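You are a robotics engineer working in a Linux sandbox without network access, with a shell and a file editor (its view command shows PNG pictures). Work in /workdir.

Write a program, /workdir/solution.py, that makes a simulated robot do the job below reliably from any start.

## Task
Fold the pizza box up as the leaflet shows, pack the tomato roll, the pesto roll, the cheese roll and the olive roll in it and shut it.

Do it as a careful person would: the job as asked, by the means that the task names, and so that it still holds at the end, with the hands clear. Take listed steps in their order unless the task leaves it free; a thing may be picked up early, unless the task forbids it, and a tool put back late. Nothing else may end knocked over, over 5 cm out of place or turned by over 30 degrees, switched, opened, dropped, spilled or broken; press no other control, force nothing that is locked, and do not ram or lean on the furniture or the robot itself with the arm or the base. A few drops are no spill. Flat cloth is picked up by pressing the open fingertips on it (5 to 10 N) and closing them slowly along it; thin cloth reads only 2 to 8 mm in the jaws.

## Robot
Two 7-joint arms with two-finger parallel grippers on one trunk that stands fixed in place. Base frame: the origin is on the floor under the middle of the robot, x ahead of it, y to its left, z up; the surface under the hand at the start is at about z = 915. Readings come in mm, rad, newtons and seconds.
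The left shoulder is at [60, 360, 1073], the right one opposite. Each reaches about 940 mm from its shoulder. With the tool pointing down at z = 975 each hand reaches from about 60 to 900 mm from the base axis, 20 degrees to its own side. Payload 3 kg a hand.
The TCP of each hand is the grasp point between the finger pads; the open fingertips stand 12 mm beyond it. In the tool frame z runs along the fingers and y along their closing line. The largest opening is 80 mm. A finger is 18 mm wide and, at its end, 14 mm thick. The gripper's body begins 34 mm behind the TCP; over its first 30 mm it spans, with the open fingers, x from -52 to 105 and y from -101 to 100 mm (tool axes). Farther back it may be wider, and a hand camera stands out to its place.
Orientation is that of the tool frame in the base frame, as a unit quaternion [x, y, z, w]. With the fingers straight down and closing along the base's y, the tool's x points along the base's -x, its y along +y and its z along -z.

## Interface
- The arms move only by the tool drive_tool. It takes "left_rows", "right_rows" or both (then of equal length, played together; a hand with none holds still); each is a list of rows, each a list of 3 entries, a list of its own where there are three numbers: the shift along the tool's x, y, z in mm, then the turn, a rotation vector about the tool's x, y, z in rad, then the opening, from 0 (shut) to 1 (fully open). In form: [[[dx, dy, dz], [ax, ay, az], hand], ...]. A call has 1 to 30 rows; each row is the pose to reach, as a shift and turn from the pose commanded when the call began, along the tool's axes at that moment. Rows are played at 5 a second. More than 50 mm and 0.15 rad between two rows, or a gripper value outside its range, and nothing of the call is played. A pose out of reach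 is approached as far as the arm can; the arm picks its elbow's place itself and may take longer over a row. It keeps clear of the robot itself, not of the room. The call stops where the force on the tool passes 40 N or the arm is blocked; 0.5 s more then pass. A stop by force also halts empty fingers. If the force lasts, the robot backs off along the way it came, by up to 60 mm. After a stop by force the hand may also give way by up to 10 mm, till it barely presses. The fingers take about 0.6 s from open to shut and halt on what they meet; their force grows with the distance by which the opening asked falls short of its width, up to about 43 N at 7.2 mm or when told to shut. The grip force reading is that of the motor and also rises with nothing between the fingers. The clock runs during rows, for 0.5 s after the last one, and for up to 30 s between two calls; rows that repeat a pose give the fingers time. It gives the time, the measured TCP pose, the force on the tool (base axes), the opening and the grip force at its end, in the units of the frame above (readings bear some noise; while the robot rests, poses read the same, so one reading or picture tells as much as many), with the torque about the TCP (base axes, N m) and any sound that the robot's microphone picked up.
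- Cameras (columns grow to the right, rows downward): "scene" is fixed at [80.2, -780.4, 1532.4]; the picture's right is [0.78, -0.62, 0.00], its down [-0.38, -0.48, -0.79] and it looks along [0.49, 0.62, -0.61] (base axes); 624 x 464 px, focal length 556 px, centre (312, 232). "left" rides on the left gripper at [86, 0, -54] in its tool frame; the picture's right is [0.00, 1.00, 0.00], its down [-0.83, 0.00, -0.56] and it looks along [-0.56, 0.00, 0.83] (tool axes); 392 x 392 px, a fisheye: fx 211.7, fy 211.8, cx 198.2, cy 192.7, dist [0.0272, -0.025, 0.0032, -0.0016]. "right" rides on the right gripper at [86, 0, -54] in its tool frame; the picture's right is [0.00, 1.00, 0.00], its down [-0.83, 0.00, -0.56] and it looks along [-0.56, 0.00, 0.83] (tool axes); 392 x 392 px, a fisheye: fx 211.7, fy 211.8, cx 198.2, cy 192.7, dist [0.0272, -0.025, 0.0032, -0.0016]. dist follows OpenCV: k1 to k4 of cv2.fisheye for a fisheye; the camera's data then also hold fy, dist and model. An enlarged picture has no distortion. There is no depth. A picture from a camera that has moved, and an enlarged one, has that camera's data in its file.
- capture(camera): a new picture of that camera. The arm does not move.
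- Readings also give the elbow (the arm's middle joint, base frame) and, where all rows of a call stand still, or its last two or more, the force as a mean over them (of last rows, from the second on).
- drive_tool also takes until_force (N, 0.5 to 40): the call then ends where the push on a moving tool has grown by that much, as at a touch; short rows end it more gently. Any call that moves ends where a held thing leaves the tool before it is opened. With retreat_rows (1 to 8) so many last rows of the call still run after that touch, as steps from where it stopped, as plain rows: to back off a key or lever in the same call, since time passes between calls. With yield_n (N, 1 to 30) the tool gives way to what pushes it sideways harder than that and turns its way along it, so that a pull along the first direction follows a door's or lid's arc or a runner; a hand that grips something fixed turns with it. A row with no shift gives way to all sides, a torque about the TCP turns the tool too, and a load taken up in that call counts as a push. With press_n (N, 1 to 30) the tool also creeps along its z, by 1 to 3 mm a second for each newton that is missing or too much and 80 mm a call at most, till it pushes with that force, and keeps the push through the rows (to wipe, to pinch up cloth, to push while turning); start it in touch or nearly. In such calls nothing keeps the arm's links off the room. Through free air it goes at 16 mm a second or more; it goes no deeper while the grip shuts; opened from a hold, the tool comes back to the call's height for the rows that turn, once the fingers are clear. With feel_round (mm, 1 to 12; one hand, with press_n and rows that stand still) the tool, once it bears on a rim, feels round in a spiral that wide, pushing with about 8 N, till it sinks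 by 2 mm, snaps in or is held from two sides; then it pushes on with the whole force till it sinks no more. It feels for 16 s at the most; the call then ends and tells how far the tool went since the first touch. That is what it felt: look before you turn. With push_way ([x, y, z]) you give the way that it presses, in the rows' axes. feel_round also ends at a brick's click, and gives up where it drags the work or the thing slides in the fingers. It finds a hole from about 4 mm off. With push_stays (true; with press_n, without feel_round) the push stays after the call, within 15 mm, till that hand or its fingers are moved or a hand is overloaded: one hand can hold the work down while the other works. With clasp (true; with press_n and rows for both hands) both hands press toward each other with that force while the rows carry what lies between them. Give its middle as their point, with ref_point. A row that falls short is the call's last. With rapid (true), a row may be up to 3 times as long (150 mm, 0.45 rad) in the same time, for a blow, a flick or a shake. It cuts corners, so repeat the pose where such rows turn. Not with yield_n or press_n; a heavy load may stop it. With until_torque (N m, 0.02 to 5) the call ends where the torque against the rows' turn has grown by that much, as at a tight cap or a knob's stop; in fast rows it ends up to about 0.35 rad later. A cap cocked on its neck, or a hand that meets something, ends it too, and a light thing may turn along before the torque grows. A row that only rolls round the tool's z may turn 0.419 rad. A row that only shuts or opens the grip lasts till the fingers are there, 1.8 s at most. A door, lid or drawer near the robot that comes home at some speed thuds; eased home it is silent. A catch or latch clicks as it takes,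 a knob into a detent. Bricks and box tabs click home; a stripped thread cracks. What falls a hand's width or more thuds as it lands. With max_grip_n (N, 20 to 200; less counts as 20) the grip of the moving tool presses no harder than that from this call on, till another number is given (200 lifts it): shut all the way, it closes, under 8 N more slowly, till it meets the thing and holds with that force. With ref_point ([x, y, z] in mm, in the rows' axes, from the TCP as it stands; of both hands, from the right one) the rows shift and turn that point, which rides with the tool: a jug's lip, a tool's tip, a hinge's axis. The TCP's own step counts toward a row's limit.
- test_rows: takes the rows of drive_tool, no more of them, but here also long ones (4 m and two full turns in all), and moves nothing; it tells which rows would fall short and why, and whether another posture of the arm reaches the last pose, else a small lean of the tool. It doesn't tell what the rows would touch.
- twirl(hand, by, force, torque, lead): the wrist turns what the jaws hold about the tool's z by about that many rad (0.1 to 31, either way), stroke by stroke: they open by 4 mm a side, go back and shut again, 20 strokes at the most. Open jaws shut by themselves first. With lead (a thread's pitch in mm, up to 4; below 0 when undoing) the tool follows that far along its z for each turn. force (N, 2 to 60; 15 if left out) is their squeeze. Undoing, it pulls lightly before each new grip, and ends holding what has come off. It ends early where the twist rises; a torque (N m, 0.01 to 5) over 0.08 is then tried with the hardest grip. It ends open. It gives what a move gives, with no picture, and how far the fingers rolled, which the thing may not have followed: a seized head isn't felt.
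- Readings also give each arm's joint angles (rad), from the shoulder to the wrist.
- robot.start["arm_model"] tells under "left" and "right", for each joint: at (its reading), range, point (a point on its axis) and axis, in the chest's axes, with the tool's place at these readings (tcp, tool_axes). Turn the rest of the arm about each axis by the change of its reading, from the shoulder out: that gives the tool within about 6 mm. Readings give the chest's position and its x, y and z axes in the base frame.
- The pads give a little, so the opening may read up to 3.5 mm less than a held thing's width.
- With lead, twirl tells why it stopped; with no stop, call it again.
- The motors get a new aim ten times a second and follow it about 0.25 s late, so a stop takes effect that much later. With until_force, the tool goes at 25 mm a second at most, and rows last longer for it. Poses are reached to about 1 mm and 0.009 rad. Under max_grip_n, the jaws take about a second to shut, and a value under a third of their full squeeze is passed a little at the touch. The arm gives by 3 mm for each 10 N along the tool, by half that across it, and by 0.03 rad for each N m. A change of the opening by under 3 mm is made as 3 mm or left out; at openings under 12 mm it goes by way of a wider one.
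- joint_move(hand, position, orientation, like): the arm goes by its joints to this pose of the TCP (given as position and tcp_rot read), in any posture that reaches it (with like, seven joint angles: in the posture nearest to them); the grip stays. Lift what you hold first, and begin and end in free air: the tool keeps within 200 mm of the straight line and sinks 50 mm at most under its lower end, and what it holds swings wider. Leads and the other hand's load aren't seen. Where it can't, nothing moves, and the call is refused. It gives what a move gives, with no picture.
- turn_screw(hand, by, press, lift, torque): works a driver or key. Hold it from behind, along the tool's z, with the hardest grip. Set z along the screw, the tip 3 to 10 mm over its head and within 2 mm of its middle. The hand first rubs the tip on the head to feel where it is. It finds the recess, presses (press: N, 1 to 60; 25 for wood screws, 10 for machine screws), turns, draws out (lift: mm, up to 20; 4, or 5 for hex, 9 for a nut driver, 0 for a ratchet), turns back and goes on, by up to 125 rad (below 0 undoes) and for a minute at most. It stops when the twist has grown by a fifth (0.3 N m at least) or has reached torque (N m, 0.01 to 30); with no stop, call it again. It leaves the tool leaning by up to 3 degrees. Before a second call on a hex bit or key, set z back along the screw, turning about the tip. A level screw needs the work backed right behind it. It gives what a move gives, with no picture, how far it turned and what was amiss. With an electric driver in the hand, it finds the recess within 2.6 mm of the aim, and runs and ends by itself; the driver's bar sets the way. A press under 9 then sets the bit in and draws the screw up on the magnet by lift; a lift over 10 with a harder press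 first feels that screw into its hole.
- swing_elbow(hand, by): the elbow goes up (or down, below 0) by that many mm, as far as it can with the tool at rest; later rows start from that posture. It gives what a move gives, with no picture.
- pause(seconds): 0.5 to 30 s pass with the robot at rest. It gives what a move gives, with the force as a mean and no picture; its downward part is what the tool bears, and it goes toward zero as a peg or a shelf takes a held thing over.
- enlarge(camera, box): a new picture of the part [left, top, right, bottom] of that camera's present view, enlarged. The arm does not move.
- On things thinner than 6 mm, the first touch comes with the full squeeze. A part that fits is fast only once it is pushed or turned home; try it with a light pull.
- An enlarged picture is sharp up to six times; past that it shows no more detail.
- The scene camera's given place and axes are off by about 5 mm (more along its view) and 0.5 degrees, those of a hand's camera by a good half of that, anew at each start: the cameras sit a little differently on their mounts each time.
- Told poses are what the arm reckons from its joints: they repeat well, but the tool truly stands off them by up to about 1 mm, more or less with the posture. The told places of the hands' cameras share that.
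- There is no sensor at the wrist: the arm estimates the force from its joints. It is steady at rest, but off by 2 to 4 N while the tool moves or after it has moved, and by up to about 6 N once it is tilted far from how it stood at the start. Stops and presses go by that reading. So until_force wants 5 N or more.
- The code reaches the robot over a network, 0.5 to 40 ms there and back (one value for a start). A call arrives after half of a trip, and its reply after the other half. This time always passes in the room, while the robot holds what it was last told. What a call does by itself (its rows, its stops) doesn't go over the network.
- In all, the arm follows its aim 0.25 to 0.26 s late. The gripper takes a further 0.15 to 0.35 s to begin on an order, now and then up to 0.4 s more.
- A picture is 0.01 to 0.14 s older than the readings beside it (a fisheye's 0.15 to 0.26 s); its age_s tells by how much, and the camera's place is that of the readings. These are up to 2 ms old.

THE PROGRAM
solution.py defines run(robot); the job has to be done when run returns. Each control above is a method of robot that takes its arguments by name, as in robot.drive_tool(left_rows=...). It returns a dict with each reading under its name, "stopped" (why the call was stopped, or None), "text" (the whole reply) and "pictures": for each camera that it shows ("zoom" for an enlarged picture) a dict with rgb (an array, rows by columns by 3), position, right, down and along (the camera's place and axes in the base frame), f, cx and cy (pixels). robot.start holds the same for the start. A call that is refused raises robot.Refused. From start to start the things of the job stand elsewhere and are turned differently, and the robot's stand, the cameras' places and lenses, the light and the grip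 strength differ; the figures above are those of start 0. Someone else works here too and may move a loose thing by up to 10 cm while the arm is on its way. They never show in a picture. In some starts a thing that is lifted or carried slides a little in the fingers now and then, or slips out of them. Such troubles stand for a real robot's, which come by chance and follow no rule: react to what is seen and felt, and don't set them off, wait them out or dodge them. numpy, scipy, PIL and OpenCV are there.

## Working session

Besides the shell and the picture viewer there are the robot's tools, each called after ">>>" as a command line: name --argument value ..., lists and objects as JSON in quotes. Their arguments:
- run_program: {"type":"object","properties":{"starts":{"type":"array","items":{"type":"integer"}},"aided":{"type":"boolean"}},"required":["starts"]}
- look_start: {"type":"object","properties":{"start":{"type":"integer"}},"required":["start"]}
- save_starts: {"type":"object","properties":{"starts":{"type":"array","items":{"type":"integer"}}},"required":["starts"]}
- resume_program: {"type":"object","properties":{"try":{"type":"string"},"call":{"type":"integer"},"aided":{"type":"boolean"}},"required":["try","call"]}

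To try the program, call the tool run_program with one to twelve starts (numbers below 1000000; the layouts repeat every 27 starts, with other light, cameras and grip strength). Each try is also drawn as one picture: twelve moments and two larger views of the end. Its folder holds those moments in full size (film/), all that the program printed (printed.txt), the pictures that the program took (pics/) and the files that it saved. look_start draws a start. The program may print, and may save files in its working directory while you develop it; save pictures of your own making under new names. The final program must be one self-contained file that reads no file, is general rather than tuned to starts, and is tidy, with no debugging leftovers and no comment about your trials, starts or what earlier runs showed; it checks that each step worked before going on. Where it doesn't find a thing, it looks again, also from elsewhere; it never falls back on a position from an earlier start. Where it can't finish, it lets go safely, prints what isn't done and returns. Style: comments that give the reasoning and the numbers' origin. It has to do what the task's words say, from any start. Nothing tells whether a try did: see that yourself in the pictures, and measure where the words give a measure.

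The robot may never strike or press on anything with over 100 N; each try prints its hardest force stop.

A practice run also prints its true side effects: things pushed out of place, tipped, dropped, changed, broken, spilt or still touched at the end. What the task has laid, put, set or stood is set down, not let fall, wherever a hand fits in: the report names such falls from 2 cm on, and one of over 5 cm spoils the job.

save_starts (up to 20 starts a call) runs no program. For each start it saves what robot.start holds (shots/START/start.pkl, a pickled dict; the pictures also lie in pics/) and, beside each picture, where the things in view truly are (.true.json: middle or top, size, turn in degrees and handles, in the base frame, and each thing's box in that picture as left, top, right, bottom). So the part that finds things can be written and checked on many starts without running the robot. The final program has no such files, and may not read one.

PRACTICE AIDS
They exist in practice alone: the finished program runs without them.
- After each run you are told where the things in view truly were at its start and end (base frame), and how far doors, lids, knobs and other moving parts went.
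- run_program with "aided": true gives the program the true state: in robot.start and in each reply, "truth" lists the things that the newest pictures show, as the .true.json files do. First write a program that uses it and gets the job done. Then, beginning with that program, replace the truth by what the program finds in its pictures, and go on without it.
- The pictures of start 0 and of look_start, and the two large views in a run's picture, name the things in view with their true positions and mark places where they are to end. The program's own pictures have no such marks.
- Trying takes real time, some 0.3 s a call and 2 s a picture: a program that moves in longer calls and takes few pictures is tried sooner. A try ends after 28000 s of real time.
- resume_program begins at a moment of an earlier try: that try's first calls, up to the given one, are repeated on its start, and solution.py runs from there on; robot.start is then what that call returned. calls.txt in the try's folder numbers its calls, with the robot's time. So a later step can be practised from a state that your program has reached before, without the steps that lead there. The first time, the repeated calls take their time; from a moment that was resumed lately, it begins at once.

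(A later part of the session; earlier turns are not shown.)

```bash
cd /workdir; cat src/d_arms.py; cat dev/dbg.py; cat dev/mk.py
```

```text
# ---------------------------------------------------------------------------------- arms

BEYOND = 12.0    # the fingertips end this far beyond the TCP
FINGER = 15.0    # a fingertip's thickness, pad and backing
HALF = 9.0       # half a fingertip's width
OPEN = 80.0
SHOULDERS = {"left": np.array([60, 360, 1073]), "right": np.array([60, -360, 1073])}
CAMERA = np.array([86, 0, -54 - BEYOND])    # from the fingertips, in the tool's axes
# The wrist's centre lies 207 mm behind the TCP and 88 mm off the tool's axis (arm model).  The
# elbow is straight when it is 717 mm from the shoulder and folded shut at 200 mm.
STRETCH = (228, 700)
# The robot's words for two stops: at a touch, and where jaws that held something close further.
TOUCHED, GAVE_WAY = "as much as was asked", "held thing left the tool"
SHORT = "hand can't reach its pose"


class Pose(NamedTuple):
    """A hand's pose: the point between its fingertips' ends, its axes and its opening in mm."""
    tip: np.ndarray
    axes: np.ndarray
    gap: float

    def shifted(self, u=0.0, v=0.0, z=0.0):
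        return self._replace(tip=np.add(self.tip, [u, v, z]))

    def opened(self, gap):
        return self._replace(gap=gap)

    def turned(self, axis, degrees, about):
        rotation = turn(axis, degrees)
        return Pose(about + rotation @ np.subtract(self.tip, about), rotation @ self.axes, self.gap)


def down(heading=0.0):
    """Fingers straight down.  At heading 0 they close along v, with the camera on the u side."""
    return turn(Z, heading) @ np.diag([1.0, -1.0, -1.0])


def stretch(hand, frame, pose):
    """Distance from the shoulder to the wrist's centre."""
    along = frame.axes @ pose.axes[:, 2]
    to_shoulder = SHOULDERS[hand] - frame.to_room(pose.tip) + (207 + BEYOND) * along
    axial = to_shoulder @ along
    return np.hypot(axial, np.linalg.norm(to_shoulder - axial * along) - 88)


def strain(hand, frame, poses):
    """By how many mm the worst of these poses is too far from the shoulder, or too near."""
    reaches = [stretch(hand, frame, pose) for pose in poses]
    return max([0] + [max(STRETCH[0] - reach, reach - STRETCH[1]) for reach in reaches])


class Arms:
    """Plays lists of poses, given in some frame, as the relative rows that drive_tool takes."""

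    def __init__(self, robot):
        self.robot, self.reading = robot, robot.start
        self.aim = {hand: self.measured(hand, min(OPEN, self.width(hand))) for hand in SHOULDERS}
        self.clicks = 0    # how many the microphone has picked up

    def width(self, hand):
        return self.reading[hand + "_gripper_width"]

    def holds(self, hand):
        """Whether the fingers bear on something.  Empty, the grip force reads 0.1 N; in a light
        grip it scatters by 0.5 N, so it is read four times."""
        forces = [self.robot.pause(seconds=0.5)[hand + "_grip_force"] for _ in range(4)]
        return np.mean(forces) > 0.3

    def measured(self, hand, gap):
        axes = Rotation.from_quat(self.reading[hand + "_tcp_rot"]).as_matrix()
        return Pose(self.reading[hand + "_position"] + BEYOND * axes[:, 2], axes, gap)

    def lag(self, hand):
        return self.measured(hand, 0).tip - self.aim[hand].tip

    def settle(self, hand):
        """A press shifts the robot's own aim; with the hand at rest in free air that shows."""
        if np.linalg.norm(self.lag(hand)) > 2:    # poses are reached to about 1 mm
            self.aim[hand] = self.aim[hand].shifted(*self.lag(hand))

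    def pose(self, hand, frame):
        tip, axes, gap = self.aim[hand]
        return Pose(frame.from_room(tip), frame.axes.T @ axes, gap)

    def path(self, hand, frame, poses, step, swing):
        """Poses in the room, at most `step` mm and `swing` rad apart."""
        path = [self.aim[hand]]
        for pose in poses:
            start, end = path[-1], Pose(frame.to_room(pose.tip), frame.axes @ pose.axes, pose.gap)
            rotation = Rotation.from_matrix(start.axes.T @ end.axes).as_rotvec()
            rows = max(np.linalg.norm(end.tip - start.tip) / step, np.linalg.norm(rotation) / swing)
            for part in span(0, 1, 1 / max(1, rows))[1:]:
                axes = start.axes @ Rotation.from_rotvec(part * rotation).as_matrix()
                path.append(Pose(start.tip + part * (end.tip - start.tip), axes, end.gap))
        return path[1:]

    def row(self, hand, pose):
        tip, axes, _ = self.aim[hand]
        shift = pose.tip - tip - BEYOND * (pose.axes[:, 2] - axes[:, 2])
        return [(axes.T @ shift).tolist(),
                Rotation.from_matrix(axes.T @ pose.axes).as_rotvec().tolist(),
                float(np.clip(pose.gap / OPEN, 0, 1))]

    def raise_elbow(self, hand):
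        """Behind a level hand the arm tends to swing its elbow back, where the trunk then blocks
        it.  Once it is on top, it stays there."""
        self.reading = self.robot.swing_elbow(hand=hand, by=400)

    def falls_short(self, hand):
        """A pose just out of reach will do: the card and the arm give by as much."""
        skew = Rotation.from_matrix(self.aim[hand].axes.T @ self.measured(hand, 0).axes)
        return np.linalg.norm(self.lag(hand)) > 6 or skew.magnitude() > 0.06

    def move(self, frame, step=40, swing=0.13, hold=0, may_stop=None, **orders):
        """Take the `left` and `right` hands through their poses, then rest for `hold` rows.
        Other orders go to drive_tool.  Returns whether it stopped for the reason `may_stop`;
        any other stop is trouble."""
        paths = {hand: self.path(hand, frame, orders.pop(hand), step, swing)
                 for hand in SHOULDERS if hand in orders}
        length = max(map(len, paths.values())) + hold
        for first in range(0, length, 30):
            rows = range(first, min(first + 30, length))
            parts = {hand: [path[min(i, len(path) - 1)] for i in rows]
                     for hand, path in paths.items()}
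            self.reading = self.robot.drive_tool(
                **{hand + "_rows": [self.row(hand, pose) for pose in part]
                   for hand, part in parts.items()}, **orders)
            self.aim.update({hand: part[-1] for hand, part in parts.items()})
            self.clicks += self.reading["text"].count("click")
            stop = self.reading["stopped"]
            for hand in parts:
                if not stop and f"{hand} hand out of reach" in self.reading["text"]:
                    stop = self.falls_short(hand) and f"the {hand} {SHORT}"
                    self.aim[hand] = self.measured(hand, self.aim[hand].gap)
            if stop:
                self.aim = {hand: self.measured(hand, aim.gap) for hand, aim in self.aim.items()}
                if may_stop and may_stop in stop:
                    return True
                raise Trouble(stop)
        return False


# ===== development harness (not part of the program) =====
import pickle, base64, traceback
np.set_printoptions(precision=1, suppress=True, linewidth=200)
_log = open('log.txt', 'w')
def L(*a):
    _log.write(' '.join(str(x) for x in a) + '\n'); _log.flush()
def _tn(name):
    if isinstance(name, str):
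        return 'pizza box ' + {'front': 'front wall', 'top': 'wall top', 'inner': 'inner wall', 'back': 'back wall', 'lid': 'lid', 'flap': 'lid flap'}[name]
    side = 'right' if name[1] == 1 else 'left'
    return f'pizza box {side} ' + ('side' if name[0] == 'side' else 'lid wing' if name[0] == 'wing' else ('back' if name[2] == 1 else 'front') + ' ear')
class Spy:
    def __init__(s, r, n=0):
        s.r = r; s.n = n; s.start = r.start; s.Refused = r.Refused; s.T = {}; s.t = r.start.get('t', 0)
    def __getattr__(s, k):
        def call(**a):
            s.n += 1
            r = getattr(s.r, k)(**a)
            s.t = r.get('t', s.t); s.last = r
            if r.get('truth') and r.get('pictures'): s.T = {t['name']: t for t in r['truth']}
            return r
        return call
    def angles(s):
        sh = lambda n: n[10:].replace('right ', 'N').replace('left ', 'F').replace('lid ', '').replace('front ear', 'fe').replace('back ear', 'be').replace(' wall', '').replace('wall ', '')
        return ' '.join(f"{sh(n)}={t['now']:.0f}" for n, t in sorted(s.T.items()) if 'now' in t and n.startswith('pizza') and abs(t['now']) > .5)
def _err(job, fr=None):
    b = job.robot.T.get('pizza box'); fr = fr or job.box
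    if not b: return ''
    d = fr.from_room([*b['centre'][:2], TABLE])
    return f"true-est u {d[0]:.1f} v {d[1]:.1f} yaw {wrap(b['yaw'] - fr.yaw):.1f} tilt {b['tilt']}"
def _wrap(cls, name, after):
    f = getattr(cls, name)
    def g(s, *a, **k):
        r = f(s, *a, **k); after(s, r, *a, **k); return r
    setattr(cls, name, g)
_fits = []
_fit_box = fit_box
def fit_box(*a, **k):
    f = _fit_box(*a, **k); _fits.append(f); return f
_jfit = Job.fit
def _fit(s, view, anywhere=False):
    _fits.clear(); free = list(s.unsure); other = dict(s.unsure); before = (tuple(s.box), dict(s.angles)); r = _jfit(s, view, anywhere)
    f = next((f for f in _fits if f.frame is s.box), None) or max(_fits, key=lambda f: f.share)
    pickle.dump(dict(lens=dict(view.lens), white=view.white, mount=view.mount.copy(), frame=tuple(f.frame), angles=dict(f.angles), free=free, other=other, before=before, T=s.robot.T), open(f'v{s.robot.n}.pkl', 'wb'))
    sh = lambda k: k if isinstance(k, str) else k[0] + ''.join('+' if x > 0 else '-' for x in k[1:])
    L(f"  #{s.robot.n} fit {'ok' if r else 'BAD'} {np.array(f.frame)} share {f.share:.2f} doubt {f.doubt:.1f}", *[f"{sh(k)}:{(s.angles if r else f.angles)[k]:.0f}/{s.robot.T.get(_tn(k), {}).get('now', '')}" for k in free], _err(s, f.frame), '|', s.robot.angles())
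    return r
Job.fit = _fit
_wrap(Job, 'calibrate', lambda s, r, h, v: L('  calib', h, s.cameras[h].mount, f'share {_fits[-1].share:.2f}', _err(s)))
_wrap(Job, 'measure_room', lambda s, r: L('  room', *[s.counter.to_room([0, s.room[w], 0])[1].round() for w in (FRONT, BACK)], 'counter', np.array(s.counter)))
_wrap(Job, 'slide', lambda s, r, *a, **k: L('  at', np.array(s.box), 'depth', -s.counter.from_room([s.box.x, s.box.y, TABLE])[0].round()))
_wrap(Job, 'count_packed', lambda s, r: L('  packed', np.array(s.packed).tolist(), 'astray', np.array(s.astray).tolist()))
_wrap(Job, 'loose_rolls', lambda s, r: L('  loose', np.round(r).tolist(), 'true', [s.box.from_room(s.robot.T[k + ' roll']['centre']).round().tolist() for k in FILLINGS if k + ' roll' in s.robot.T]))
_wrap(Arms, 'reach', lambda s, r, *a, **k: r or L('  reach no:', s.robot.last['text'][:200].replace('\n', ' ')))
_print = print
def print(*a):
    L('!!', *a); _print(' '.join(map(str, a))[:170])
_mv = Arms.move
def _move(s, frame, **k):
    hs = [h for h in SHOULDERS if h in k]; aim = {h: k[h][-1] for h in hs}
    who = [f for f in traceback.extract_stack() if f.name not in ('move', '_move')][-1]
    try: return _mv(s, frame, **k)
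    finally:
        r = s.reading; o = []
        for h in hs:
            m = frame.from_room(s.measured(h, 0).tip)
            o.append(f"{h[0].upper()} {m} e {m - aim[h].tip} F {frame.axes.T @ r[h + '_ft_force']} w {r[h + '_gripper_width']} g {r[h + '_grip_force']}")
        x = [l for l in r['text'].split('\n') if l.startswith('heard') or 'reach' in l]
        L(f"    {'M' if x else 'm'}{s.robot.n} {who.name}:{who.lineno} t{r['t']:.0f}", *o, ('STOP ' + r['stopped'][:110]) if r['stopped'] else '', x or '')
        if TRACE and who.name in TRACE:
            s.robot.capture(camera='scene'); L('      >', s.robot.angles())
Arms.move = _move
TRACE = (); RESUME = None; UNTIL = None; SCENE = False
_att = Job.attempt; _steps = Job.steps; _init = Job.__init__; _sf = open('states.txt', 'w')
class _Until(Exception): pass
def _attempt(job, title, action, check):
    st = {k: (tuple(v) if isinstance(v, Frame) else v) for k, v in job.__dict__.items() if k in ('box', 'counter', 'angles', 'unsure', 'room', 'holder', 'packed', 'astray')}
    st['cameras'] = {h: tuple(c) for h, c in job.cameras.items()}
    st['aim'] = {h: tuple(p) for h, p in job.arms.aim.items()}; st['clicks'] = job.arms.clicks
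    st['start'] = {k: v for k, v in job.robot.start.items() if k.endswith(('_position', '_tcp_rot', 'angles'))}
    _sf.write(repr((job.robot.n, title, base64.b64encode(pickle.dumps(st)).decode())) + '\n'); _sf.flush()
    if UNTIL and UNTIL in title: raise _Until
    L(f'== {title} call {job.robot.n} t {job.robot.t:.0f}')
    _att(job, title, action, check)
    if SCENE: job.robot.capture(camera='scene'); L('  end', job.robot.angles(), _err(job))
def _jsteps(job):
    st = _steps(job)
    return st[[s[0] for s in st].index(RESUME[1]):] if RESUME else st
def _jinit(job, robot):
    _init(job, robot)
    if RESUME:
        st = pickle.loads(base64.b64decode(RESUME[2])); robot.start.update(st.pop('start'))
        job.arms.reading = robot.last; job.arms.aim = {h: Pose(*p) for h, p in st.pop('aim').items()}; job.arms.clicks = st.pop('clicks')
        job.__dict__.update(st); job.unsure = {k: job.angles[k] for k in job.unsure}; job.cameras = {h: Camera(*c) for h, c in job.cameras.items()}; job.box = Frame(*job.box); job.counter = job.counter and Frame(*job.counter)
Job.attempt = _attempt; Job.steps = _jsteps; Job.__init__ = _jinit
_run = run
def run(robot):
    spy = Spy(robot, RESUME[0] if RESUME else 0)
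    if RESUME:
        spy.start = dict(spy.pause(seconds=0.5)); spy.start['pictures'] = {h: {'rgb': np.zeros((392, 392, 3))} for h in SHOULDERS}
    try: _run(spy)
    except _Until: pass
    except Exception as e:
        print('CRASH', repr(e)[:120], [f'{f.name}:{f.lineno}' for f in traceback.extract_tb(e.__traceback__)][-4:]); L(traceback.format_exc())
    spy.capture(camera='scene'); L('  end t', spy.t, spy.angles())
# mk.py [clean] [from=RUNDIR:step] [until=step] [trace=a,b] : build solution.py
import sys,ast
s=''.join(open(f'/workdir/src/{f}.py').read().rstrip('\n')+'\n\n\n' for f in('a_model','b_vision','c_things','d_arms','e_poses','f_job')).rstrip('\n')+'\n'
if 'clean' not in sys.argv:
    s+=open('/workdir/dev/dbg.py').read()
    for a in sys.argv[1:]:
        k,v=a.split('=')
        if k=='from':
            d,st=v.replace('+',' ').split(':'); r=[x for x in map(ast.literal_eval,open(f'/workdir/runs/{d}/states.txt')) if st in x[1]][0]; s+=f'RESUME={r!r}\n'; print('resume',d,'call',r[0])
        if k=='until': s+=f'UNTIL={v.replace(chr(43),chr(32))!r}\n'
        if k=='trace': s+=f'TRACE={tuple(v.split(","))!r}\n'
        if k=='extra': s+=open(f'/workdir/dev/{v}.py').read()
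        if k=='scene': s+=f'SCENE={v}\n'
open('/workdir/solution.py','w').write(s); compile(s,'solution.py','exec')
```

```bash
cd /workdir; sed -n 1,420p src/f_job.py
```

```text
# ------------------------------------------------------------------------------- the job

NEAR_SIDE, FAR_SIDE = ("side", NEAR), ("side", FAR)
OTHER = {"left": "right", "right": "left"}
TRIES = 4    # of each step
# Wall cabinets hang from 530 mm up, with handles 245 mm behind the counter's edge.  The wrist ends
# 300 mm above the fingertips, so these stay under HEADROOM unless they are within FORECOURT.
HEADROOM, FORECOURT = 215, 165
# Viewpoints: the hand, its camera's u and v, its height and its heading.  Each shows the panel
# in work against the counter and keeps clear of the hand that holds the box.
OVER_BLANK = ("right", 70, 120, 270, 0)
OVER_FAR_SIDE = ("right", 0, 110, 225, 30)
OVER_NEAR_SIDE = ("right", 80, 170, 225, 0)
OVER_FRONT = ("left", 50, -170, 230, -30)
OVER_BACK = ("right", 60, 200, 250, 30)
OVER_LID = ("right", 70, 240, 260, 20)
OVER_RAISED_LID = ("right", 120, 180, 340, 0)
OVER_INSIDE = ("right", 60, 20, 260, 0)


class Job:
    def __init__(self, robot):
        self.robot, self.arms = robot, Arms(robot)
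        self.troubles = (Trouble, robot.Refused)
        self.cameras = {hand: Camera.of(robot.start["pictures"][hand]) for hand in SHOULDERS}
        # The box's frame.  Till it is seen, this only centres the search.
        self.box = Frame(*self.arms.aim["right"].tip[:2], 180).moved(-80, 0)
        self.angles = {}       # its creases, as far as they are known
        self.unsure = {}       # those that the next look has to measure
        self.counter = None    # a frame on the counter's edge
        self.room = {}         # v in that frame where the free counter ends, at FRONT and BACK
        self.holder = None     # the hand that holds the box
        self.level = None      # while it tips the box, its pose from before
        self.packed = []       # the spots of the rolls that lie well in the box
        self.astray = []       # and of those that lie elsewhere in it

    def move(self, **orders):
        return self.arms.move(self.box, **orders)

    def at(self, hand):
        return self.arms.pose(hand, self.box)

    # -- looking

    def depth(self, u, v):
        """How far a spot lies behind the counter's edge."""
        return -self.counter.from_room(self.box.to_room([u, v, 0]))[0]

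    def within_room(self, hand, pose):
        """That pose, or the nearest one that the arm reaches and the cabinets allow."""
        if pose.tip[2] > HEADROOM and self.counter:
            pose = pose.shifted(max(0, self.depth(*pose.tip[:2]) - FORECOURT))
        elif pose.tip[2] > HEADROOM:
            pose = pose.shifted(z=HEADROOM - pose.tip[2])
        while stretch(hand, self.box, pose) > STRETCH[1] - 5:
            pose = pose.shifted(*10 * unit(self.box.from_room(SHOULDERS[hand]) - pose.tip)[:2])
        return pose

    def overlook(self, hand, u, v, height=270, heading=0):
        """A pose with the camera over (u, v), from where it sees 18 degrees back and 48 ahead."""
        tip = np.array([u, v, height]) - down(heading) @ CAMERA
        return self.within_room(hand, Pose(tip, down(heading), OPEN))

    def rest(self, hand):
        """Out of the other hand's way.  From any heading that the hand has had, the short way
        round to this one stays within the wrist's range."""
        v, heading = (400, 30) if hand == "right" else (-500, -30)
        pose = self.within_room(hand, Pose(np.array([70, v, 264]), down(heading), OPEN))
        self.move(**{hand: [pose]}, may_stop=SHORT)

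    def look(self, hand, pose):
        """A picture from there, once the arm has settled: pictures are a quarter second old."""
        self.move(**{hand: [pose]}, hold=2, may_stop=SHORT)
        self.arms.settle(hand)
        return View(self.robot.capture(camera=hand)["pictures"][hand], self.cameras[hand])

    def expect(self, name, angle, otherwise=None):
        """A crease is about to be worked; the next look tells what has come of it."""
        self.unsure[name] = otherwise or self.angles.get(name, 0)
        self.angles[name] = angle

    def fit(self, view, anywhere=False):
        """Take the box's place and its unsure creases from a view, if it shows them well."""
        ears = [name for name in self.unsure if name[0] == "ear"]
        others = {name: angle for name, angle in self.unsure.items() if name not in ears}
        fit = match_box(view, self.box, self.angles, others)
        if anywhere or fit.share < 0.75:    # it may have been moved
            reach, yaws = (320, span(-176, 180, 4)) if anywhere else (120, span(-32, 32, 4))
            guess = search_box(view, self.box, self.angles, reach, yaws)
            fit = max(fit, match_box(view, guess, self.angles, others), key=lambda f: f.share)
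        # A holding hand and the box's own shade hide up to two fifths of the contour.
        if fit.share < 0.5 or fit.doubt > (2.5 if view.mount.any() else 8):
            return False
        self.box, self.angles, self.unsure = fit.frame, fit.angles, {}
        self.angles.update({ear: gauge_ear(view, self.box, self.angles, ear) for ear in ears})
        return True

    def locate(self, hand, u, v, height, heading):
        """Find the box from that viewpoint, or else from higher up or farther out."""
        for du, dz, anywhere in (0, 0, False), (-30, 40, False), (60, 60, True):
            view = self.look(hand, self.overlook(hand, u + du, v, height + dz, heading))
            if self.fit(view, anywhere):
                return view
        raise Trouble("the box doesn't show in the shape and place that it should have")

    def stands(self, name, least, viewpoint):
        """Whether a look shows that crease at this angle or more."""
        self.locate(*viewpoint)
        return self.angles.get(name, 0) >= least

    def calibrate(self, hand, viewpoints):
        """The camera sits some 3 mm off its told place, which is more than the folds allow.
        Views of the flat blank with the hand turned between them tell the two apart."""
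        views = [self.locate(hand, *viewpoint) for viewpoint in viewpoints]
        fit = fit_box(views, self.box, {}, calibrate=True)
        if fit.share < 0.8 or fit.doubt > 1.5 or np.any(np.abs(fit.mount) > 5 * MOUNT_ERROR):
            raise Trouble(f"the {hand} camera's views of the blank don't agree")
        self.cameras[hand].mount[:], self.box = fit.mount, fit.frame
        return views

    def survey(self):
        """Find the blank and the counter's edge."""
        def views():
            for hand in "right", "left":
                yield View(self.robot.start["pictures"][hand], self.cameras[hand])
            for u, v in (120, 0), (120, 200), (0, 100), (120, -150):
                yield self.look("right", self.overlook("right", u, v, 280))

        self.move(right=[self.within_room("right", self.at("right"))])
        if not any(self.fit(view, anywhere=True) for view in views()):
            raise Trouble("no flat pizza box is to be seen")
        if abs(wrap(self.box.yaw - 180)) > 60:
            raise Trouble("the blank doesn't lie with its lid to the right")
        self.calibrate("right", [(70, 30, 280, -10), (0, 170, 280, 80), (90, 130, 280, 0)])
        for u in 130, 220, 310, 60:
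            self.counter = find_counter(self.look("right", self.overlook("right", u, 60)), self.box)
            if self.counter:
                return
        raise Trouble("the counter's edge isn't to be seen")

    def measure_room(self):
        """How far the counter is free beyond the blank's two ends."""
        views = {BACK: self.look("right", self.overlook("right", 30, 350)),
                 FRONT: self.calibrate("left", [(70, -90, 250, 15), (20, -170, 250, -70)])[0]}
        for way, end in (BACK, 365), (FRONT, -207):
            start = self.counter.from_room(self.box.to_room([0, end, 0]))[1]
            self.room[way] = free_run(views[way], self.counter, start, way)

    # -- bringing the blank to the counter's edge

    def drag_blank(self, u, v):
        """Press on the base and draw it along by (u, v) in the counter's axes.  The fingers
        creep by a third, so a stroke is 100 mm at most, and up to 25 mm are added to it."""
        way = self.box.axes.T @ self.counter.axes @ [u, v, 0] * min(1, 100 / np.hypot(u, v))
        goal = self.box.moved(*way[:2])
        way *= 1 + min(0.4, 25 / np.linalg.norm(way))
        press = Pose(np.array([0, 20, 4]) - 0.2 * way, down(), OPEN)
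        self.move(right=[press.shifted(z=50), press.shifted(z=7)], step=30)
        self.move(right=[press], step=3)
        self.move(right=[press], hold=4, press_n=10, push_stays=True)
        self.move(right=[press.shifted(*way)], step=10, press_n=10)
        self.move(right=[press.shifted(*way).shifted(z=50)])
        self.box = goal

    def square_blank(self, skew):
        """A pressed blank won't turn, so two fingertips push back the end that is nearer the
        robot.  It then turns about a point on the other side of its centre of weight, at
        158 mm (its radius of gyration) squared over the push's arm."""
        edge, v, gap = (WING + FLAP, 240, 56) if skew < 0 else (134, -78, 66)
        pivot = np.array([0, BALANCE - 158 ** 2 / (v - BALANCE), 0])
        push = Pose([edge + HALF, v, 0.7], down(), gap)
        self.move(right=[push.shifted(10, z=60), push.shifted(10, z=10)], step=30)
        self.move(right=[push.shifted(10)], step=3)
        self.move(right=[push.turned(Z, -a, pivot) for a in span(0, skew, 2)], step=7)
        end = push.turned(Z, -skew, pivot)
        self.move(right=[end.shifted(5, z=3), end.shifted(5, z=60)], step=30)
        self.box = self.box.moved(0, pivot[1], -skew).moved(0, -pivot[1])

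    def overhang(self):
        """How far the near crease stands out over the drop, where the left hand is to grip."""
        return -self.depth(SIDE, -65)

    def bring_to_edge(self):
        """A flat card can't be pinched off the counter, so its near side has to overhang: with
        the crease 10 mm out.  A skew blank stays farther in till it is turned."""
        along = self.counter.from_room(self.box.to_room([0, BALANCE, 0]))[1]
        for _ in range(12):
            view = self.locate(*OVER_BLANK)
            if self.counter.from_room(view.place()[0])[0] < 5:    # else the counter's front shows
                self.counter = find_counter(view, self.box) or self.counter
            skew = wrap(self.box.yaw - self.counter.yaw)
            square = abs(skew) < 3.5
            u, v, _ = self.counter.from_room(self.box.to_room([0, BALANCE, 0]))
            u, v = 10 - (self.overhang() if square else u + SIDE + 1.2 * abs(skew)), along - v
            if np.hypot(u, v / 2) > (6 if square else 45):
                self.drag_blank(u, v)
            elif not square:
                self.square_blank(skew)
            else:
                return
        raise Trouble("the blank hasn't come to the counter's edge")

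    # -- holding the box and moving it about

    def grasp(self, hand, pose, layers):
        """Shut the fingers and check that so many layers of card are between them.  Jaws that
        stick on the way are opened a little and shut once more."""
        for _ in range(2):
            self.move(**{hand: [pose.opened(0)]}, hold=3, may_stop=GAVE_WAY)
            width = self.arms.width(hand)
            if -2 < width - 2 * MID * layers < 2.5:
                return
            self.move(**{hand: [pose.opened(max(12, width + 10))]}, hold=1)
        raise Trouble(f"the {hand} hand has shut to {width} mm on {layers} layers of card")

    def let_go(self):
        """A side that is held upright springs out by 20 degrees and would take the box along
        unless the hand opens wide."""
        hand, self.holder, self.level = self.holder, None, None
        if hand:
            springs = 40 < self.angles.get(NEAR_SIDE, 0) < 85
            grip = self.at(hand).opened(56 if springs else 34)
            self.move(**{hand: [grip]}, hold=3)
            self.move(**{hand: [grip.shifted(*-60 * grip.axes[:, 2])]})
            if springs:
                self.expect(NEAR_SIDE, 56)

    def take_overhang(self, press):
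        """The left hand takes the overhanging near side by its faces.  The right one presses
        the blank down at `press`, so that the closing fingers can't shove it, and stays there."""
        self.rest("left")
        self.bring_to_edge()
        # The farther right the box lies, the more the hand has to slant to keep off the other arm.
        slant = np.clip((-20 - self.box.y) / 14, 6, 24)

        def grip(back=0):
            pose = side_grip("left", self.angles.get(NEAR_SIDE, 0), -65, slant, 28)
            return pose.shifted(*-back * pose.axes[:, 2])

        for pose in Pose([180, -200, 200], side_grip("left", 45, 0, slant, 0).axes, 28), grip(56):
            self.move(left=[pose])
            self.arms.raise_elbow("left")
        self.locate(*OVER_BLANK)
        if abs(self.overhang() - 10) > 9:
            raise Trouble("the blank has been moved")
        self.move(right=[Pose([-40, 110, 150], down(90), 0), press.shifted(z=50),
                         press.shifted(z=9)])
        self.move(right=[press], step=4)
        self.move(right=[press], hold=3, press_n=20, push_stays=True)
        self.move(left=[grip(56), grip()], step=15)
        self.grasp("left", grip(), 1)
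        self.holder = "left"

    def stop_pressing(self):
        self.move(right=[self.at("right").shifted(z=55), Pose([-40, 110, 170], down(90), OPEN)])

    def hold_overhang(self):
        if not self.holder:
            self.take_overhang(Pose([-40, 200, 6], down(180), 0))
            self.stop_pressing()

    def hold_near_side(self, hand, v, slant):
        """The shutting fingers stand the folded side up at 80 degrees."""
        if self.holder == hand and abs(self.at(hand).tip[1] - v) < 20:
            return
        changing = self.holder == hand
        self.let_go()
        if not changing:
            self.locate(*(OVER_FRONT if hand == "right" else OVER_NEAR_SIDE))
        grip = side_grip(hand, 80, v, slant, 66)
        low = grip.shifted(z=-5)
        self.move(**{hand: [grip.shifted(*-60 * grip.axes[:, 2])]})
        self.move(**{hand: [low]}, step=20)
        self.move(**{hand: [low.opened(gap) for gap in span(56, 14, 6)]})
        self.grasp(hand, low, 1)
        self.move(**{hand: [grip.opened(0).shifted(z=3)]})    # the rising side has lifted the pads
        self.holder, self.angles[NEAR_SIDE] = hand, 80
        self.unsure.pop(NEAR_SIDE, None)

    def hold_front_wall(self):
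        if self.holder != "left":
            self.move(left=[front_grip(32, 75)], hold=2)
            self.move(left=[front_grip(32)], step=20)
            self.grasp("left", front_grip(0), 3)
            self.let_go()
            self.holder = "left"

    def tipped(self, *angles):
        """The holding hand's poses with the box tipped onto its front, which lifts the lid."""
        self.level = self.level or self.at(self.holder)
        return [self.level.turned(X, a, FRONT_CREASE - MID * (Y + Z)) for a in angles]

    def slide(self, front, back, viewpoint, left=(), right=(), depths=(60, 270)):
        """The holding hand slides the box to where it is square to the counter's edge, has `front`
        and `back` mm free either side of its middle and the hands reach these poses.  Of such
        places it takes the nearest one that has the near wall just on the counter."""
        def cost(place):
            u, v, _ = self.counter.from_room(place.to_room([0, 0, 0]))
            strains = strain("left", place, left) + strain("right", place, right)
            return abs(u + 90) + 0.7 * abs(v - here) + 20 * strains

        here = self.counter.from_room(self.box.to_room([0, 0, 0]))[1]
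        first = self.room[FRONT] + front
        place = min((self.counter.moved(-depth, along) for depth in span(*depths, 10)
                     for along in span(first, max(first, self.room[BACK] - back), 8)), key=cost)
        if np.hypot(place.x - self.box.x, place.y - self.box.y) > 9:
            self.arms.move(place, **{self.holder: [self.at(self.holder)]}, step=20, swing=0.05)
            self.box = place
            self.locate(*viewpoint)

    # -- the sides and their ears

    def start_far_side(self):
        """Lift the base to 50 degrees against the pressed far side.  Under its own weight that
        then keeps about 10: enough for a fingertip to take its edge along."""
        if self.holder:
            self.back_off()
        self.take_overhang(Pose([-100, 95, 6], turn(X, -18) @ down(180), 0))
        grip = self.level = self.at("left")
        self.expect(FAR_SIDE, 15)
        self.move(left=[lifted(grip, a, a) for a in span(5, 50, 5)], step=20, hold=10)
        self.move(left=[lifted(grip, a, max(a, 12)) for a in span(40, 0, 10)], step=30, hold=3)
        self.angles.update({NEAR_SIDE: 12, ("wing", FAR): 10})
        self.stop_pressing()
        self.arms.raise_elbow("left")

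    def fold_far_side(self):
        """To 146 degrees, from which it springs back to nearly 80."""
        self.hold_overhang()
        self.slide(214, 365, OVER_FAR_SIDE, right=[far_ear_push(FRONT, 0, 84, 16)],
                   depths=(40, SIDE - 10))
        start, passing = far_side_push(15).shifted(-14), Pose([-60, 60, 160], down(100), 0)
        self.expect(FAR_SIDE, 78)
        self.move(right=[passing, start.shifted(z=80)])
        self.move(right=[start], step=20)
        self.move(right=[far_side_push(a) for a in [*span(15, 60, 5), 68, 76, *span(85, 146, 9)]],
                  step=8, hold=20)
        self.move(right=[far_side_push(a) for a in (120, 100, 85, 70)]
                  + [Pose([-125, -15, 90], down(180), 0), passing.opened(OPEN)], step=25)

    def fold_ear(self, s, t):
        """To 127 degrees, from which it springs back to about 70."""
        if s == FAR:
            self.hold_overhang()
        elif t == BACK:
            self.hold_near_side("left", -65, 15)
        else:
            self.hold_near_side("right", 58, -25)
            self.locate(*OVER_FRONT)
        hand, side_angle = OTHER[self.holder], self.angles["side", s]
        push = far_ear_push if s == FAR else near_ear_push
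        start, end = push(t, 0, side_angle, off=16), push(t, 55, side_angle)
        self.expect(("ear", s, t), 70)
        self.move(**{hand: [start.shifted(z=90), start]})
        self.move(**{hand: [push(t, a, side_angle) for a in span(0, 127.5, 7.5)]},
                  step=14, swing=0.14, hold=12)
        self.move(**{hand: [push(t, a, side_angle) for a in span(113, 55, 14.5)]
                     + [end.shifted(z=80)]}, step=30, swing=0.14)

    def set_near_side(self, *angles, **orders):
        """The holding hand takes the near side through these angles."""
        grip, now = self.at(self.holder), self.angles[NEAR_SIDE]
        way = [grip.turned(-Y, a - now, NEAR_CREASE) for a in angles]
        self.move(**{self.holder: way}, **orders)
        self.angles[NEAR_SIDE] = angles[-1]

    def fold_near_side(self):
        """To 100 degrees.  It would spring back to 60, but a hand holds it at 80 from here on."""
        self.hold_overhang()
        aside = ("right", 30, 260, 230, 0)
        self.move(right=[self.overlook(*aside)])
        self.set_near_side(*span(self.angles[NEAR_SIDE], 66, 14), step=25)
        self.slide(214, 365, aside, left=[near_ear_push(FRONT, a, 80) for a in (0, 70, 127)],
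                   right=[side_grip("right", 80, 58, -25, 0), side_grip("right", 80, -45, -5, 0),
                          near_ear_push(BACK, 0, 80, 16)])
        self.set_near_side(78, 89, 100, step=25, hold=8)
        self.set_near_side(90, 80)

    # -- the front wall

    def start_front_wall(self):
        """Stand the box on its front wall at 55 degrees; that then keeps about 24.  The pads
        bear only 0.35 N m, so for this the side is held near the front."""
        self.hold_near_side("right", 58, -25)
        self.move(left=[self.overlook("left", 100, -480, 300, -60)])
        self.hold_near_side("right", -45, -5)
        self.level = self.at("right")
        way = [self.level.turned(X, a, FRONT_CREASE).shifted(z=min(1, a / 20))
               for a in span(0, 55, 5)]
        self.expect("front", 24)
        self.move(right=way, hold=10)
        self.move(right=way[::-1], step=30)
        self.hold_near_side("right", 58, -25)

    def roll_over(self):
        """Raise the front wall, bend the inner wall over the ears and pinch it down."""
        def raising(angle):    # steered by its end, the wall can't overshoot and sweep the ears in
            v, z = FRONT_CREASE[1:] + (WALL + WALL_TOP + INNER) * frontward(angle) - [MID, 11]
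            return front_finger((v, max(z, 28)), 50, FINGER)

        def bending(bend):
            return front_finger(inner_wall_point(bend, 37 + max(0, bend - 60) / 3), 50, FINGER)

        def pinching(bend):    # the other finger comes up to the front wall meanwhile
            v, z = inner_wall_point(bend, np.interp(bend, [90, 120, 154], [32, 35, 47]))
            return front_finger((v, z), v + END + 2 + max(0, 120 - bend) / 5, 0)

        self.hold_near_side("right", 58, -25)
        self.slide(150, 365, OVER_FRONT, left=[front_grip(0, 80), front_grip(0, 4)],
                   right=[side_grip("right", 80, 58, -25, 0)])
        way = [raising(a) for a in span(min(self.angles["front"], 60), 74, 6)]
        self.expect("front", 50)
        self.move(left=[way[0].shifted(v=-14, z=80), way[0].shifted(v=-14)])
        self.move(left=way, step=12)
        self.set_near_side(90)
        self.move(left=[raising(a) for a in (80, 86, 90)], step=12, hold=3)
        self.move(left=[bending(b) for b in span(10, 90, 10)], step=8, hold=1)
        self.angles.update({NEAR_SIDE: 89, FAR_SIDE: 89,
                            ("ear", NEAR, FRONT): 90, ("ear", FAR, FRONT): 90})
        for name, angle in ("front", 90), ("top", 90), ("inner", 90):
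```

```bash
cd /workdir; sed -n 420,830p src/f_job.py
```

```text
        for name, angle in ("front", 90), ("top", 90), ("inner", 90):
            self.expect(name, angle, otherwise=50)
        self.arms.clicks = 0
        way = [pinching(b) for b in span(96, 154, 7.5)]
        way += [front_grip(gap, way[-1].tip[2]).shifted(v=gap / 2 - 5) for gap in (23, 19)]
        for pose in way:
            self.move(left=[pose], hold=1, may_stop=GAVE_WAY)
        self.seat_tabs()

    def seat_tabs(self):
        """Pinched shut, the inner wall snaps over the ears, but its tabs may bear on the base.
        The palm on the wall's top presses them into their two slots, with a click for each."""
        grip = front_grip(0, self.at("left").tip[2])
        for _ in range(4):
            self.move(left=[grip], hold=8, may_stop=GAVE_WAY)
            width = self.arms.width("left")
            loose = grip.opened(max(12, width + 3.5))
            self.move(left=[loose], hold=2)
            if width < 11.5 and self.arms.clicks < 2:    # three layers of card are 9 mm
                self.move(left=[loose], hold=10, press_n=20)
            if self.arms.clicks >= 2:
                self.move(left=[front_grip(32)] * 3 + [front_grip(32, 80)], hold=2)
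                self.arms.settle("left")
                return
        raise Trouble("the front wall's tabs haven't clicked home")

    # -- the back wall and the lid

    def pinch_back_ear(self, s):
        """The back wall can't sweep in an ear that stands at 70 degrees: it would lift it by its
        corner.  Pinched against its side, to 152 degrees, the ear keeps a right angle."""
        astride = partial(ear_pinch, s)
        self.hold_front_wall()
        self.slide(118, 365, OVER_BACK, left=[front_grip(0)], depths=(60, 250),
                   right=[ear_pinch(side, 74, v, 46) for side in (NEAR, FAR) for v in (61, 122)])
        self.expect(("ear", s, BACK), 88)
        self.move(right=[astride(74, 122, 46, 80), astride(74, 122, 46)], step=30)
        self.move(right=[astride(74, 65, 46)], step=8)
        self.move(right=[astride(76, 63, 36)] * 3 + [astride(77.5, 61.5, 28)] * 3
                  + [astride(78, 61, 22)], hold=20)
        self.move(right=[astride(74, 65, 46)], hold=2)
        self.move(right=[astride(74, 115, 46), astride(74, 115, 46, 80)], step=20)

    def slide_for_hook(self, name, viewpoint):
        """Over the far wing the hand's body reaches 110 mm farther in than the lid does."""
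        self.hold_front_wall()
        self.slide(118, 480, viewpoint, left=[front_grip(0)], right=hook_reach(name, 45),
                   depths=(60, 170 if name == ("wing", FAR) else 250))

    def raise_back_wall(self):
        """With the box tipped, a pad gets under the flap's end and takes lid and back wall up to
        97 degrees.  They sink back to about 33 under the lid's weight."""
        self.slide_for_hook(("wing", FAR), OVER_BACK)
        start = hook(Y, LID_END + FLAP, (-83, 39), (7, 8))
        self.expect("back", 33)
        self.move(left=self.tipped(8), right=[start.shifted(z=120)], step=30)
        self.move(right=[start], step=25)
        self.move(right=[lid_end_hook(6)], step=8)
        self.move(left=self.tipped(7, 5, 3, 1, 0), right=[lid_end_hook(a) for a in span(9, 21, 3)])
        self.move(right=[lid_end_hook(a) for a in (26, 32, 38, *span(45, 97, 6.5))], hold=12)
        self.move(right=[lid_end_hook(a) for a in span(91, 45, 6.6)]
                  + [lid_end_hook(45).shifted(z=70)])

    def fold_on_lid(self, name):
        """One finger presses the lid flat; the other takes the panel's edge up on its pad's ledge
        and, closing, bends it.  The wings have to keep a right angle to find their way in between
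        the sides; the flap is steered in by a finger, so 56 degrees will do."""
        def stairs(poses):    # the jaws make no step under 3 mm, so they move every other row
            return [pose.opened(poses[i | 1].gap) for i, pose in enumerate(poses)]

        stroke, result = (2.8, 56) if name == "flap" else (6, 90)
        self.slide_for_hook(name, OVER_RAISED_LID)
        way = hook_approach(name, max(25, self.angles["back"] + 7))
        self.expect("back", 0)
        self.expect(name, result)
        self.move(left=self.tipped(10), right=way[:2])
        self.move(right=way[1:], step=25)
        self.move(right=[hook_on(name, (-65, 42), (25, 8))], step=6)
        self.move(left=self.tipped(0), hold=1)
        way = [hook_stroke(name, t) for t in np.linspace(0, stroke, 2 * int(2.5 * stroke) + 1)]
        self.move(right=[hook_on(name, (-67, 28), (25, 6)), hook_on(name, (-67.5, 16), (25, 5)),
                         hook_on(name, (-67.5, 8), (25, 4)), way[0]], step=5)
        press = dict(press_n=20, push_stays=True)
        self.move(right=way[:1], hold=5, **press)
        self.move(right=stairs(way[1:]), **press)
        self.move(right=way[-1:], hold=14, **press)
        self.move(right=stairs(way[-2:-14:-1]), **press)
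        # Opened while they still press, the fingers would jam on the lid.
        off = way[-13].shifted(z=16)
        self.move(right=[off], step=8, hold=1)
        off = off.shifted(*4 * (PANELS[name][1] + Z)).opened(min(OPEN, off.gap + 24))
        self.move(right=[off.turned(X, a, BACK_CREASE)._replace(axes=turn(X, a / 2) @ off.axes)
                         for a in (0, 10, 20)], step=30)

    def raise_lid(self):
        """Pressing the lid flat has undone the back wall's fold; this makes it good."""
        self.slide_for_hook("flap", OVER_LID)
        start, end = behind_lid(21).shifted(v=35, z=-5), behind_lid(45)
        self.expect("back", 34)
        self.move(left=self.tipped(15), right=[start.shifted(z=90), start], step=30)
        self.move(right=[behind_lid(21)], step=10)
        self.move(left=self.tipped(0), hold=1)
        self.move(right=[behind_lid(a) for a in span(27, 98.5, 6.5)], hold=12)
        self.move(right=[behind_lid(a) for a in span(91, 45, 6.6)]
                  + [end.shifted(v=30), end.shifted(v=60, z=100)])

    def set_box_down(self):
        """Where the left hand reaches into it, if it can, and both have room to shut it."""
        self.hold_front_wall()
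        self.slide(145, 480, OVER_RAISED_LID, left=[front_stop(), *map(over_place, PLACES)],
                   right=[behind_lid(21), behind_lid(80), lid_pinch(11)], depths=(60, 160))
        self.let_go()
        self.count_packed()

    # -- the rolls

    def count_packed(self):
        self.rest("left")
        view = self.locate(*OVER_INSIDE)
        rolls = find_rolls(view, self.box, (0, 0), 70)
        self.packed = [roll.spot for roll in rolls if is_packed(roll.spot)]
        self.astray = [roll.spot for roll in rolls if not is_packed(roll.spot)]
        return len(self.packed)

    def loose_rolls(self):
        """The rolls that are still to pack, in the task's order.  They lie where the free counter
        ends; one that was moved or has fallen is looked for all the way to the box."""
        wanted, rolls = [*FILLINGS.values()][len(self.packed):], []
        u, v, _ = self.box.from_room(self.counter.to_room([-120, self.room[FRONT] - 100, 0]))
        for hand, around, heading in (("left", (u, v), 0), ("left", (u, v / 2), -20),
                                      ("left", (u, v - 120), -50), ("right", (0, -40), 0)):
            self.rest(OTHER[hand])
            eye = around + 70 * ray(heading)
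            view = self.look(hand, self.overlook(hand, *eye, 260, heading))
            for roll in find_rolls(view, self.box, around, 200):
                if not is_packed(roll.spot) and all(
                        np.linalg.norm(roll.spot - other.spot) > ROLL for other in rolls):
                    rolls.append(roll)
            if len(rolls) >= len(wanted):
                break
        if not rolls:
            raise Trouble("no loose roll is to be seen")
        _, order = linear_sum_assignment([[np.linalg.norm(roll.hue - hue) for roll in rolls]
                                          for hue in wanted])
        return [rolls[i].spot for i in order]

    def roll_grip(self, spot, others):
        """The fingers close along the counter where they have room to.  Far in on the counter,
        the hand leans forward, clear of whatever stands at the back."""
        heading = max(span(-97.5, 60, 7.5),
                      key=lambda h: min(6, finger_room(spot, h, others)) - abs(h) / 45)
        return heading, np.clip((self.depth(*spot) - 160) / 4, 0, 14)

    def pack_roll(self):
        """Pack the next roll, on the place that leaves the rest within reach too."""
        def effort(hand, spot, place):
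            poses = [over_roll(spot, *self.roll_grip(spot, [])), over_place(place)]
            return (hand == "right") + strain(hand, self.box, poses)

        spots = self.astray or self.loose_rolls()
        free = [p for p in PLACES if not any(np.all(p * spot > 0) for spot in self.packed)]
        _, places = linear_sum_assignment([[min(effort(hand, spot, place) for hand in SHOULDERS)
                                            for place in free] for spot in spots])
        spot, place = spots[0], free[places[0]]
        hand = min(SHOULDERS, key=lambda h: effort(h, spot, place))
        self.rest(OTHER[hand])
        source = self.pick_roll(hand, spot, spots[1:] + self.packed)
        try:
            self.carry_roll(hand, source, over_place(place))
        except Trouble:
            if self.arms.holds(hand):
                self.carry_roll(hand, self.at(hand), source)
            raise

    def pick_roll(self, hand, spot, others):
        """A last look from close up, as someone may have moved it or its neighbours."""
        heading, lean = self.roll_grip(spot, others)
        self.move(**{hand: [over_roll(spot, heading, lean).shifted(z=170)]})
        view = self.look(hand, over_roll(spot, heading, lean).shifted(z=90))
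        spots = sorted((roll.spot for roll in find_rolls(view, self.box, spot, 90)),
                       key=lambda found: np.linalg.norm(found - spot))
        if not spots or np.linalg.norm(spots[0] - spot) > 15:
            raise Trouble("the roll is no longer where it was")
        if finger_room(spots[0], heading, spots[1:]) < 1.5:
            raise Trouble("the fingers have no room beside the roll")
        grip = over_roll(spots[0], heading, lean)
        self.move(**{hand: [grip.shifted(z=30)]}, step=20)
        self.move(**{hand: [grip]}, step=5, until_force=8)
        # 2 mm under its width a roll gives 1 N, which holds it.  Jaws that meet resistance short
        # of their order squeeze far harder, which would dent it.  Asked to close by 2.2 mm they
        # close by 3, so from just outside the roll they are past the order when they meet it.
        self.move(**{hand: [grip.opened(2 * ROLL + 1)]})
        for _ in range(2):
            grip = grip.opened(self.arms.width(hand) - 2.2)
            self.move(**{hand: [grip]}, hold=2, may_stop=GAVE_WAY)
            if self.arms.holds(hand):
                return grip
        raise Trouble("the fingers don't close on the roll")

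    def carry_roll(self, hand, source, target):
        """No higher than the other rolls and the walls call for, in case it slips."""
        def carried(part):
            spot = (source.tip + part * (target.tip - source.tip))[:2]
            height = np.interp(np.abs(spot).max(), [135, 165], [68, 42])
            return Pose(np.r_[spot, height], source.axes, held.gap)

        held = target.opened(source.gap)
        way = [carried(part) for part in span(0, 1, 0.1)]
        self.move(**{hand: way[:1]}, step=15)
        if not self.arms.holds(hand):
            raise Trouble("the fingers have come up empty")
        self.move(**{hand: [*way, way[-1]._replace(axes=target.axes), held.shifted(z=22)]}, step=30)
        self.move(**{hand: [held]}, step=5, until_force=8, may_stop=TOUCHED)
        if self.at(hand).tip[2] > held.tip[2] + 12:
            raise Trouble("something lies where the roll is to go")
        free = self.at(hand).opened(2 * ROLL + 7)
        self.move(**{hand: [free]}, hold=3)
        self.move(**{hand: [free.shifted(z=90)]})

    # -- shutting

    def bend_lid(self):
        """Raise the lid, and bend its own crease by 52 degrees with the fingertips low on it, where
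        they can't tip the box.  It then stands upright and leaves a hand room behind it."""
        def low(wall_angle, slope):
            return edges_on(on_lid(wall_angle, slope, 70), -40)

        self.move(right=[behind_lid(a) for a in span(21, 79.5, 6.5)], step=25)
        self.move(right=[edges_on((131, 176), -40), low(80, 100), low(90, 90)], step=15)
        self.move(right=[low(90, slope) for slope in span(83, 38, 7.5)], step=10, hold=12)
        self.move(right=[low(90, slope) for slope in span(45, 90, 15)]
                  + [low(70, 110), low(70, 110).shifted(v=110)], step=20)

    def lower_lid(self):
        """One finger brings the lid down to 17 degrees; the other ends behind the back wall."""
        def pushing(wall_angle, slope, distance):
            return in_file(on_lid(wall_angle, slope, distance), behind=FINGER)

        def sinking(slope):
            rise = np.tan(np.radians(slope))
            return in_file(np.array([30.5, 51 + 61 * rise + max(0, 13 * rise - 7.5)]))

        way = [pushing(a, 155 - a, 64) for a in span(45, 90, 7.5)]
        self.move(right=[way[0].shifted(v=70), way[0]])
        self.move(right=way, step=15)
        self.move(right=[pushing(90, slope, 70) for slope in span(59, 41, 6)] + [sinking(35)],
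                  step=8)
        self.move(right=[sinking(slope) for slope in (29, 23, 19)] + [lid_pinch(17)], step=5)

    def tuck_flap(self):
        """The left fingertips push the flap behind the front wall and follow it down till it has
        entered.  They aim 4 mm deeper than that takes, as both arms give.  A flap that lands on the
        wall instead holds the right hand up by 3 mm."""
        def on_flap(slope, angle, deeper):
            return edges_on(on_lid(90, slope, LID) - MID * frontward(slope + 90) + [deeper, 0]
                            + 15 * frontward(angle - 90) + MID * frontward(angle), 45)

        slopes = span(16, 10.6, 0.9)
        self.move(left=[edges_on((-118, 48), 60), edges_on((-118, 95), 50)], step=25)
        for deeper in 4, 7, 10:
            self.move(left=[edges_on((-98, 100), 45)], right=[lid_pinch(17)], step=15, hold=1)
            self.move(left=[on_flap(17, a, deeper) for a in span(58, -5, 7)], step=3, hold=1)
            free = self.arms.lag("right")[2]
            self.move(left=[on_flap(slope, -5, deeper) for slope in slopes],
                      right=[lid_pinch(slope) for slope in slopes], hold=1)
            entered = self.arms.lag("right")[2] - free < 2
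            self.move(left=[on_flap(10.6, -5, -20).shifted(z=2)], step=5)
            if entered:
                return
        raise Trouble("the flap doesn't get behind the front wall")

    def press_lid(self):
        """Down to the walls' height; then the right hand leaves upward, as it would have to if
        the lid came up behind it."""
        self.move(left=[edges_on(point, 55) for point in ((-105, 115), (-62, 115), (-62, 104))],
                  step=20)
        self.move(left=[edges_on((-62, 63), 55)], step=5, until_force=14, may_stop=TOUCHED, hold=10)
        off = lid_pinch(11).shifted(v=15, z=5)
        self.move(left=[edges_on((-62, 90), 55), edges_on((-150, 200), 55)],
                  right=[off, off.shifted(z=HEADROOM - off.tip[2])])

    def shut(self):
        for name in {"back", "lid"} & self.angles.keys():
            self.expect(name, self.angles[name], otherwise=40)
        self.locate(*OVER_RAISED_LID)
        straight, start = self.angles.get("lid", 0) < 15, behind_lid(21).shifted(v=20)
        self.move(right=[start.shifted(z=150), start] if straight else [start.shifted(z=150)])
        self.move(left=[Pose([0, -130, 150], turn(X, 30) @ down(45), OPEN),
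                        edges_on((-115, 100), 60), edges_on((-110, 46), 60)])
        self.move(left=[front_stop()], step=8)
        self.expect("lid", 92, otherwise=40)
        self.expect("back", 88, otherwise=40)
        if straight:
            self.bend_lid()
        self.lower_lid()
        self.tuck_flap()
        self.press_lid()

    def is_shut(self):
        """A lid whose flap hasn't entered springs open, or stands 13 degrees ajar on the flap."""
        self.locate("right", 130, 40, 320, 0)
        return self.angles["back"] + self.angles.get("lid", 0) >= 173

    # -- the order of work, and what to do when a step fails

    def steps(self):
        """Title, action and check of each step.  The least angles are two thirds to five sixths
        of what the card keeps; with less, the step after wouldn't work."""
        def crease(name, least, viewpoint):
            return partial(self.stands, name, least, viewpoint)

        def ear(s, t, viewpoint):
            return partial(self.fold_ear, s, t), crease(("ear", s, t), 45, viewpoint)

        def back_ear(s):
            return partial(self.pinch_back_ear, s), crease(("ear", s, BACK), 78, OVER_BACK)

        def on_the_lid(name, least):
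            return partial(self.fold_on_lid, name), crease(name, least, OVER_LID)

        return [
            ("find the blank", self.survey, None),
            ("draw the blank to the counter's edge", self.bring_to_edge, None),
            ("measure the free counter", self.measure_room, None),
            ("start the far side", self.start_far_side, crease(FAR_SIDE, 5, OVER_FAR_SIDE)),
            ("fold up the far side", self.fold_far_side, crease(FAR_SIDE, 65, OVER_FAR_SIDE)),
            ("fold in the far front ear", *ear(FAR, FRONT, OVER_FAR_SIDE)),
            ("fold in the far back ear", *ear(FAR, BACK, OVER_FAR_SIDE)),
            ("fold up the near side", self.fold_near_side, crease(NEAR_SIDE, 45, OVER_NEAR_SIDE)),
            ("fold in the near back ear", *ear(NEAR, BACK, OVER_NEAR_SIDE)),
            ("fold in the near front ear", *ear(NEAR, FRONT, OVER_FRONT)),
            ("start the front wall", self.start_front_wall, crease("front", 14, OVER_FRONT)),
            ("roll the front wall over", self.roll_over, crease("front", 75, OVER_FRONT)),
            ("square the near back ear", *back_ear(NEAR)),
            ("square the far back ear", *back_ear(FAR)),
            ("raise the back wall", self.raise_back_wall, crease("back", 20, OVER_RAISED_LID)),
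            ("fold in the far wing", *on_the_lid(("wing", FAR), 75)),
            ("fold in the near wing", *on_the_lid(("wing", NEAR), 75)),
            ("fold in the flap", *on_the_lid("flap", 40)),
            ("raise the lid", self.raise_lid, crease("back", 24, OVER_RAISED_LID)),
            ("set the box down", self.set_box_down, None),
            *[(f"pack the {filling} roll", self.pack_roll, lambda n=n: self.count_packed() > n)
              for n, filling in enumerate(FILLINGS)],
            ("shut the lid", self.shut, self.is_shut),
        ]

    def withdraw(self, hand):
        """Open, draw back along the fingers, rise and go aside, as far as each of these can go."""
        pose = self.at(hand).opened(min(OPEN, self.arms.width(hand) + 16))
        back = pose.shifted(*-50 * pose.axes[:, 2] * (pose.tip[2] < HEADROOM - 50))
        for way in [pose] * 4, [back], [back.shifted(z=max(0, HEADROOM - back.tip[2]))]:
            with suppress(*self.troubles):
                self.move(**{hand: way}, step=25)
        if self.counter:
            with suppress(*self.troubles):
                self.rest(hand)

    def back_off(self):
        """Clear the working hand, set the box level and let go of it."""
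        last = self.holder or "left"
        self.withdraw(OTHER[last])
        with suppress(*self.troubles):
            if self.holder and self.level:
                self.move(**{last: [self.level]}, step=20)
        with suppress(*self.troubles):
            self.let_go()
        self.withdraw(last)
        if NEAR_SIDE in self.angles and "inner" not in self.angles:
            self.expect(NEAR_SIDE, self.angles[NEAR_SIDE])

    def attempt(self, title, action, check):
        """Do a step till its check passes.  A step without one raises Trouble if it fails.  After
        trouble, the check also finds the box anew, and the step takes the hold that it needs."""
        for _ in range(TRIES):
            try:
                action()
                self.level = None
                if not check or check():
                    return
                print(f"{title}: the look shows it undone")
            except self.troubles as trouble:
                print(f"{title}: {trouble}")
                self.back_off()
                if check and check():
                    return
                if not check and self.counter:
                    self.locate(*OVER_INSIDE)
        raise Trouble(f"it has failed {TRIES} times")


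def run(robot):
    job = Job(robot)
    steps = job.steps()
    for done, step in enumerate(steps):
        try:
            job.attempt(*step)
        except job.troubles as trouble:
            job.back_off()
            print(f"Gave up, as {trouble}.  Not done:", "; ".join(s[0] for s in steps[done:]))
            return
    print("The box is folded, packed and shut.")
```

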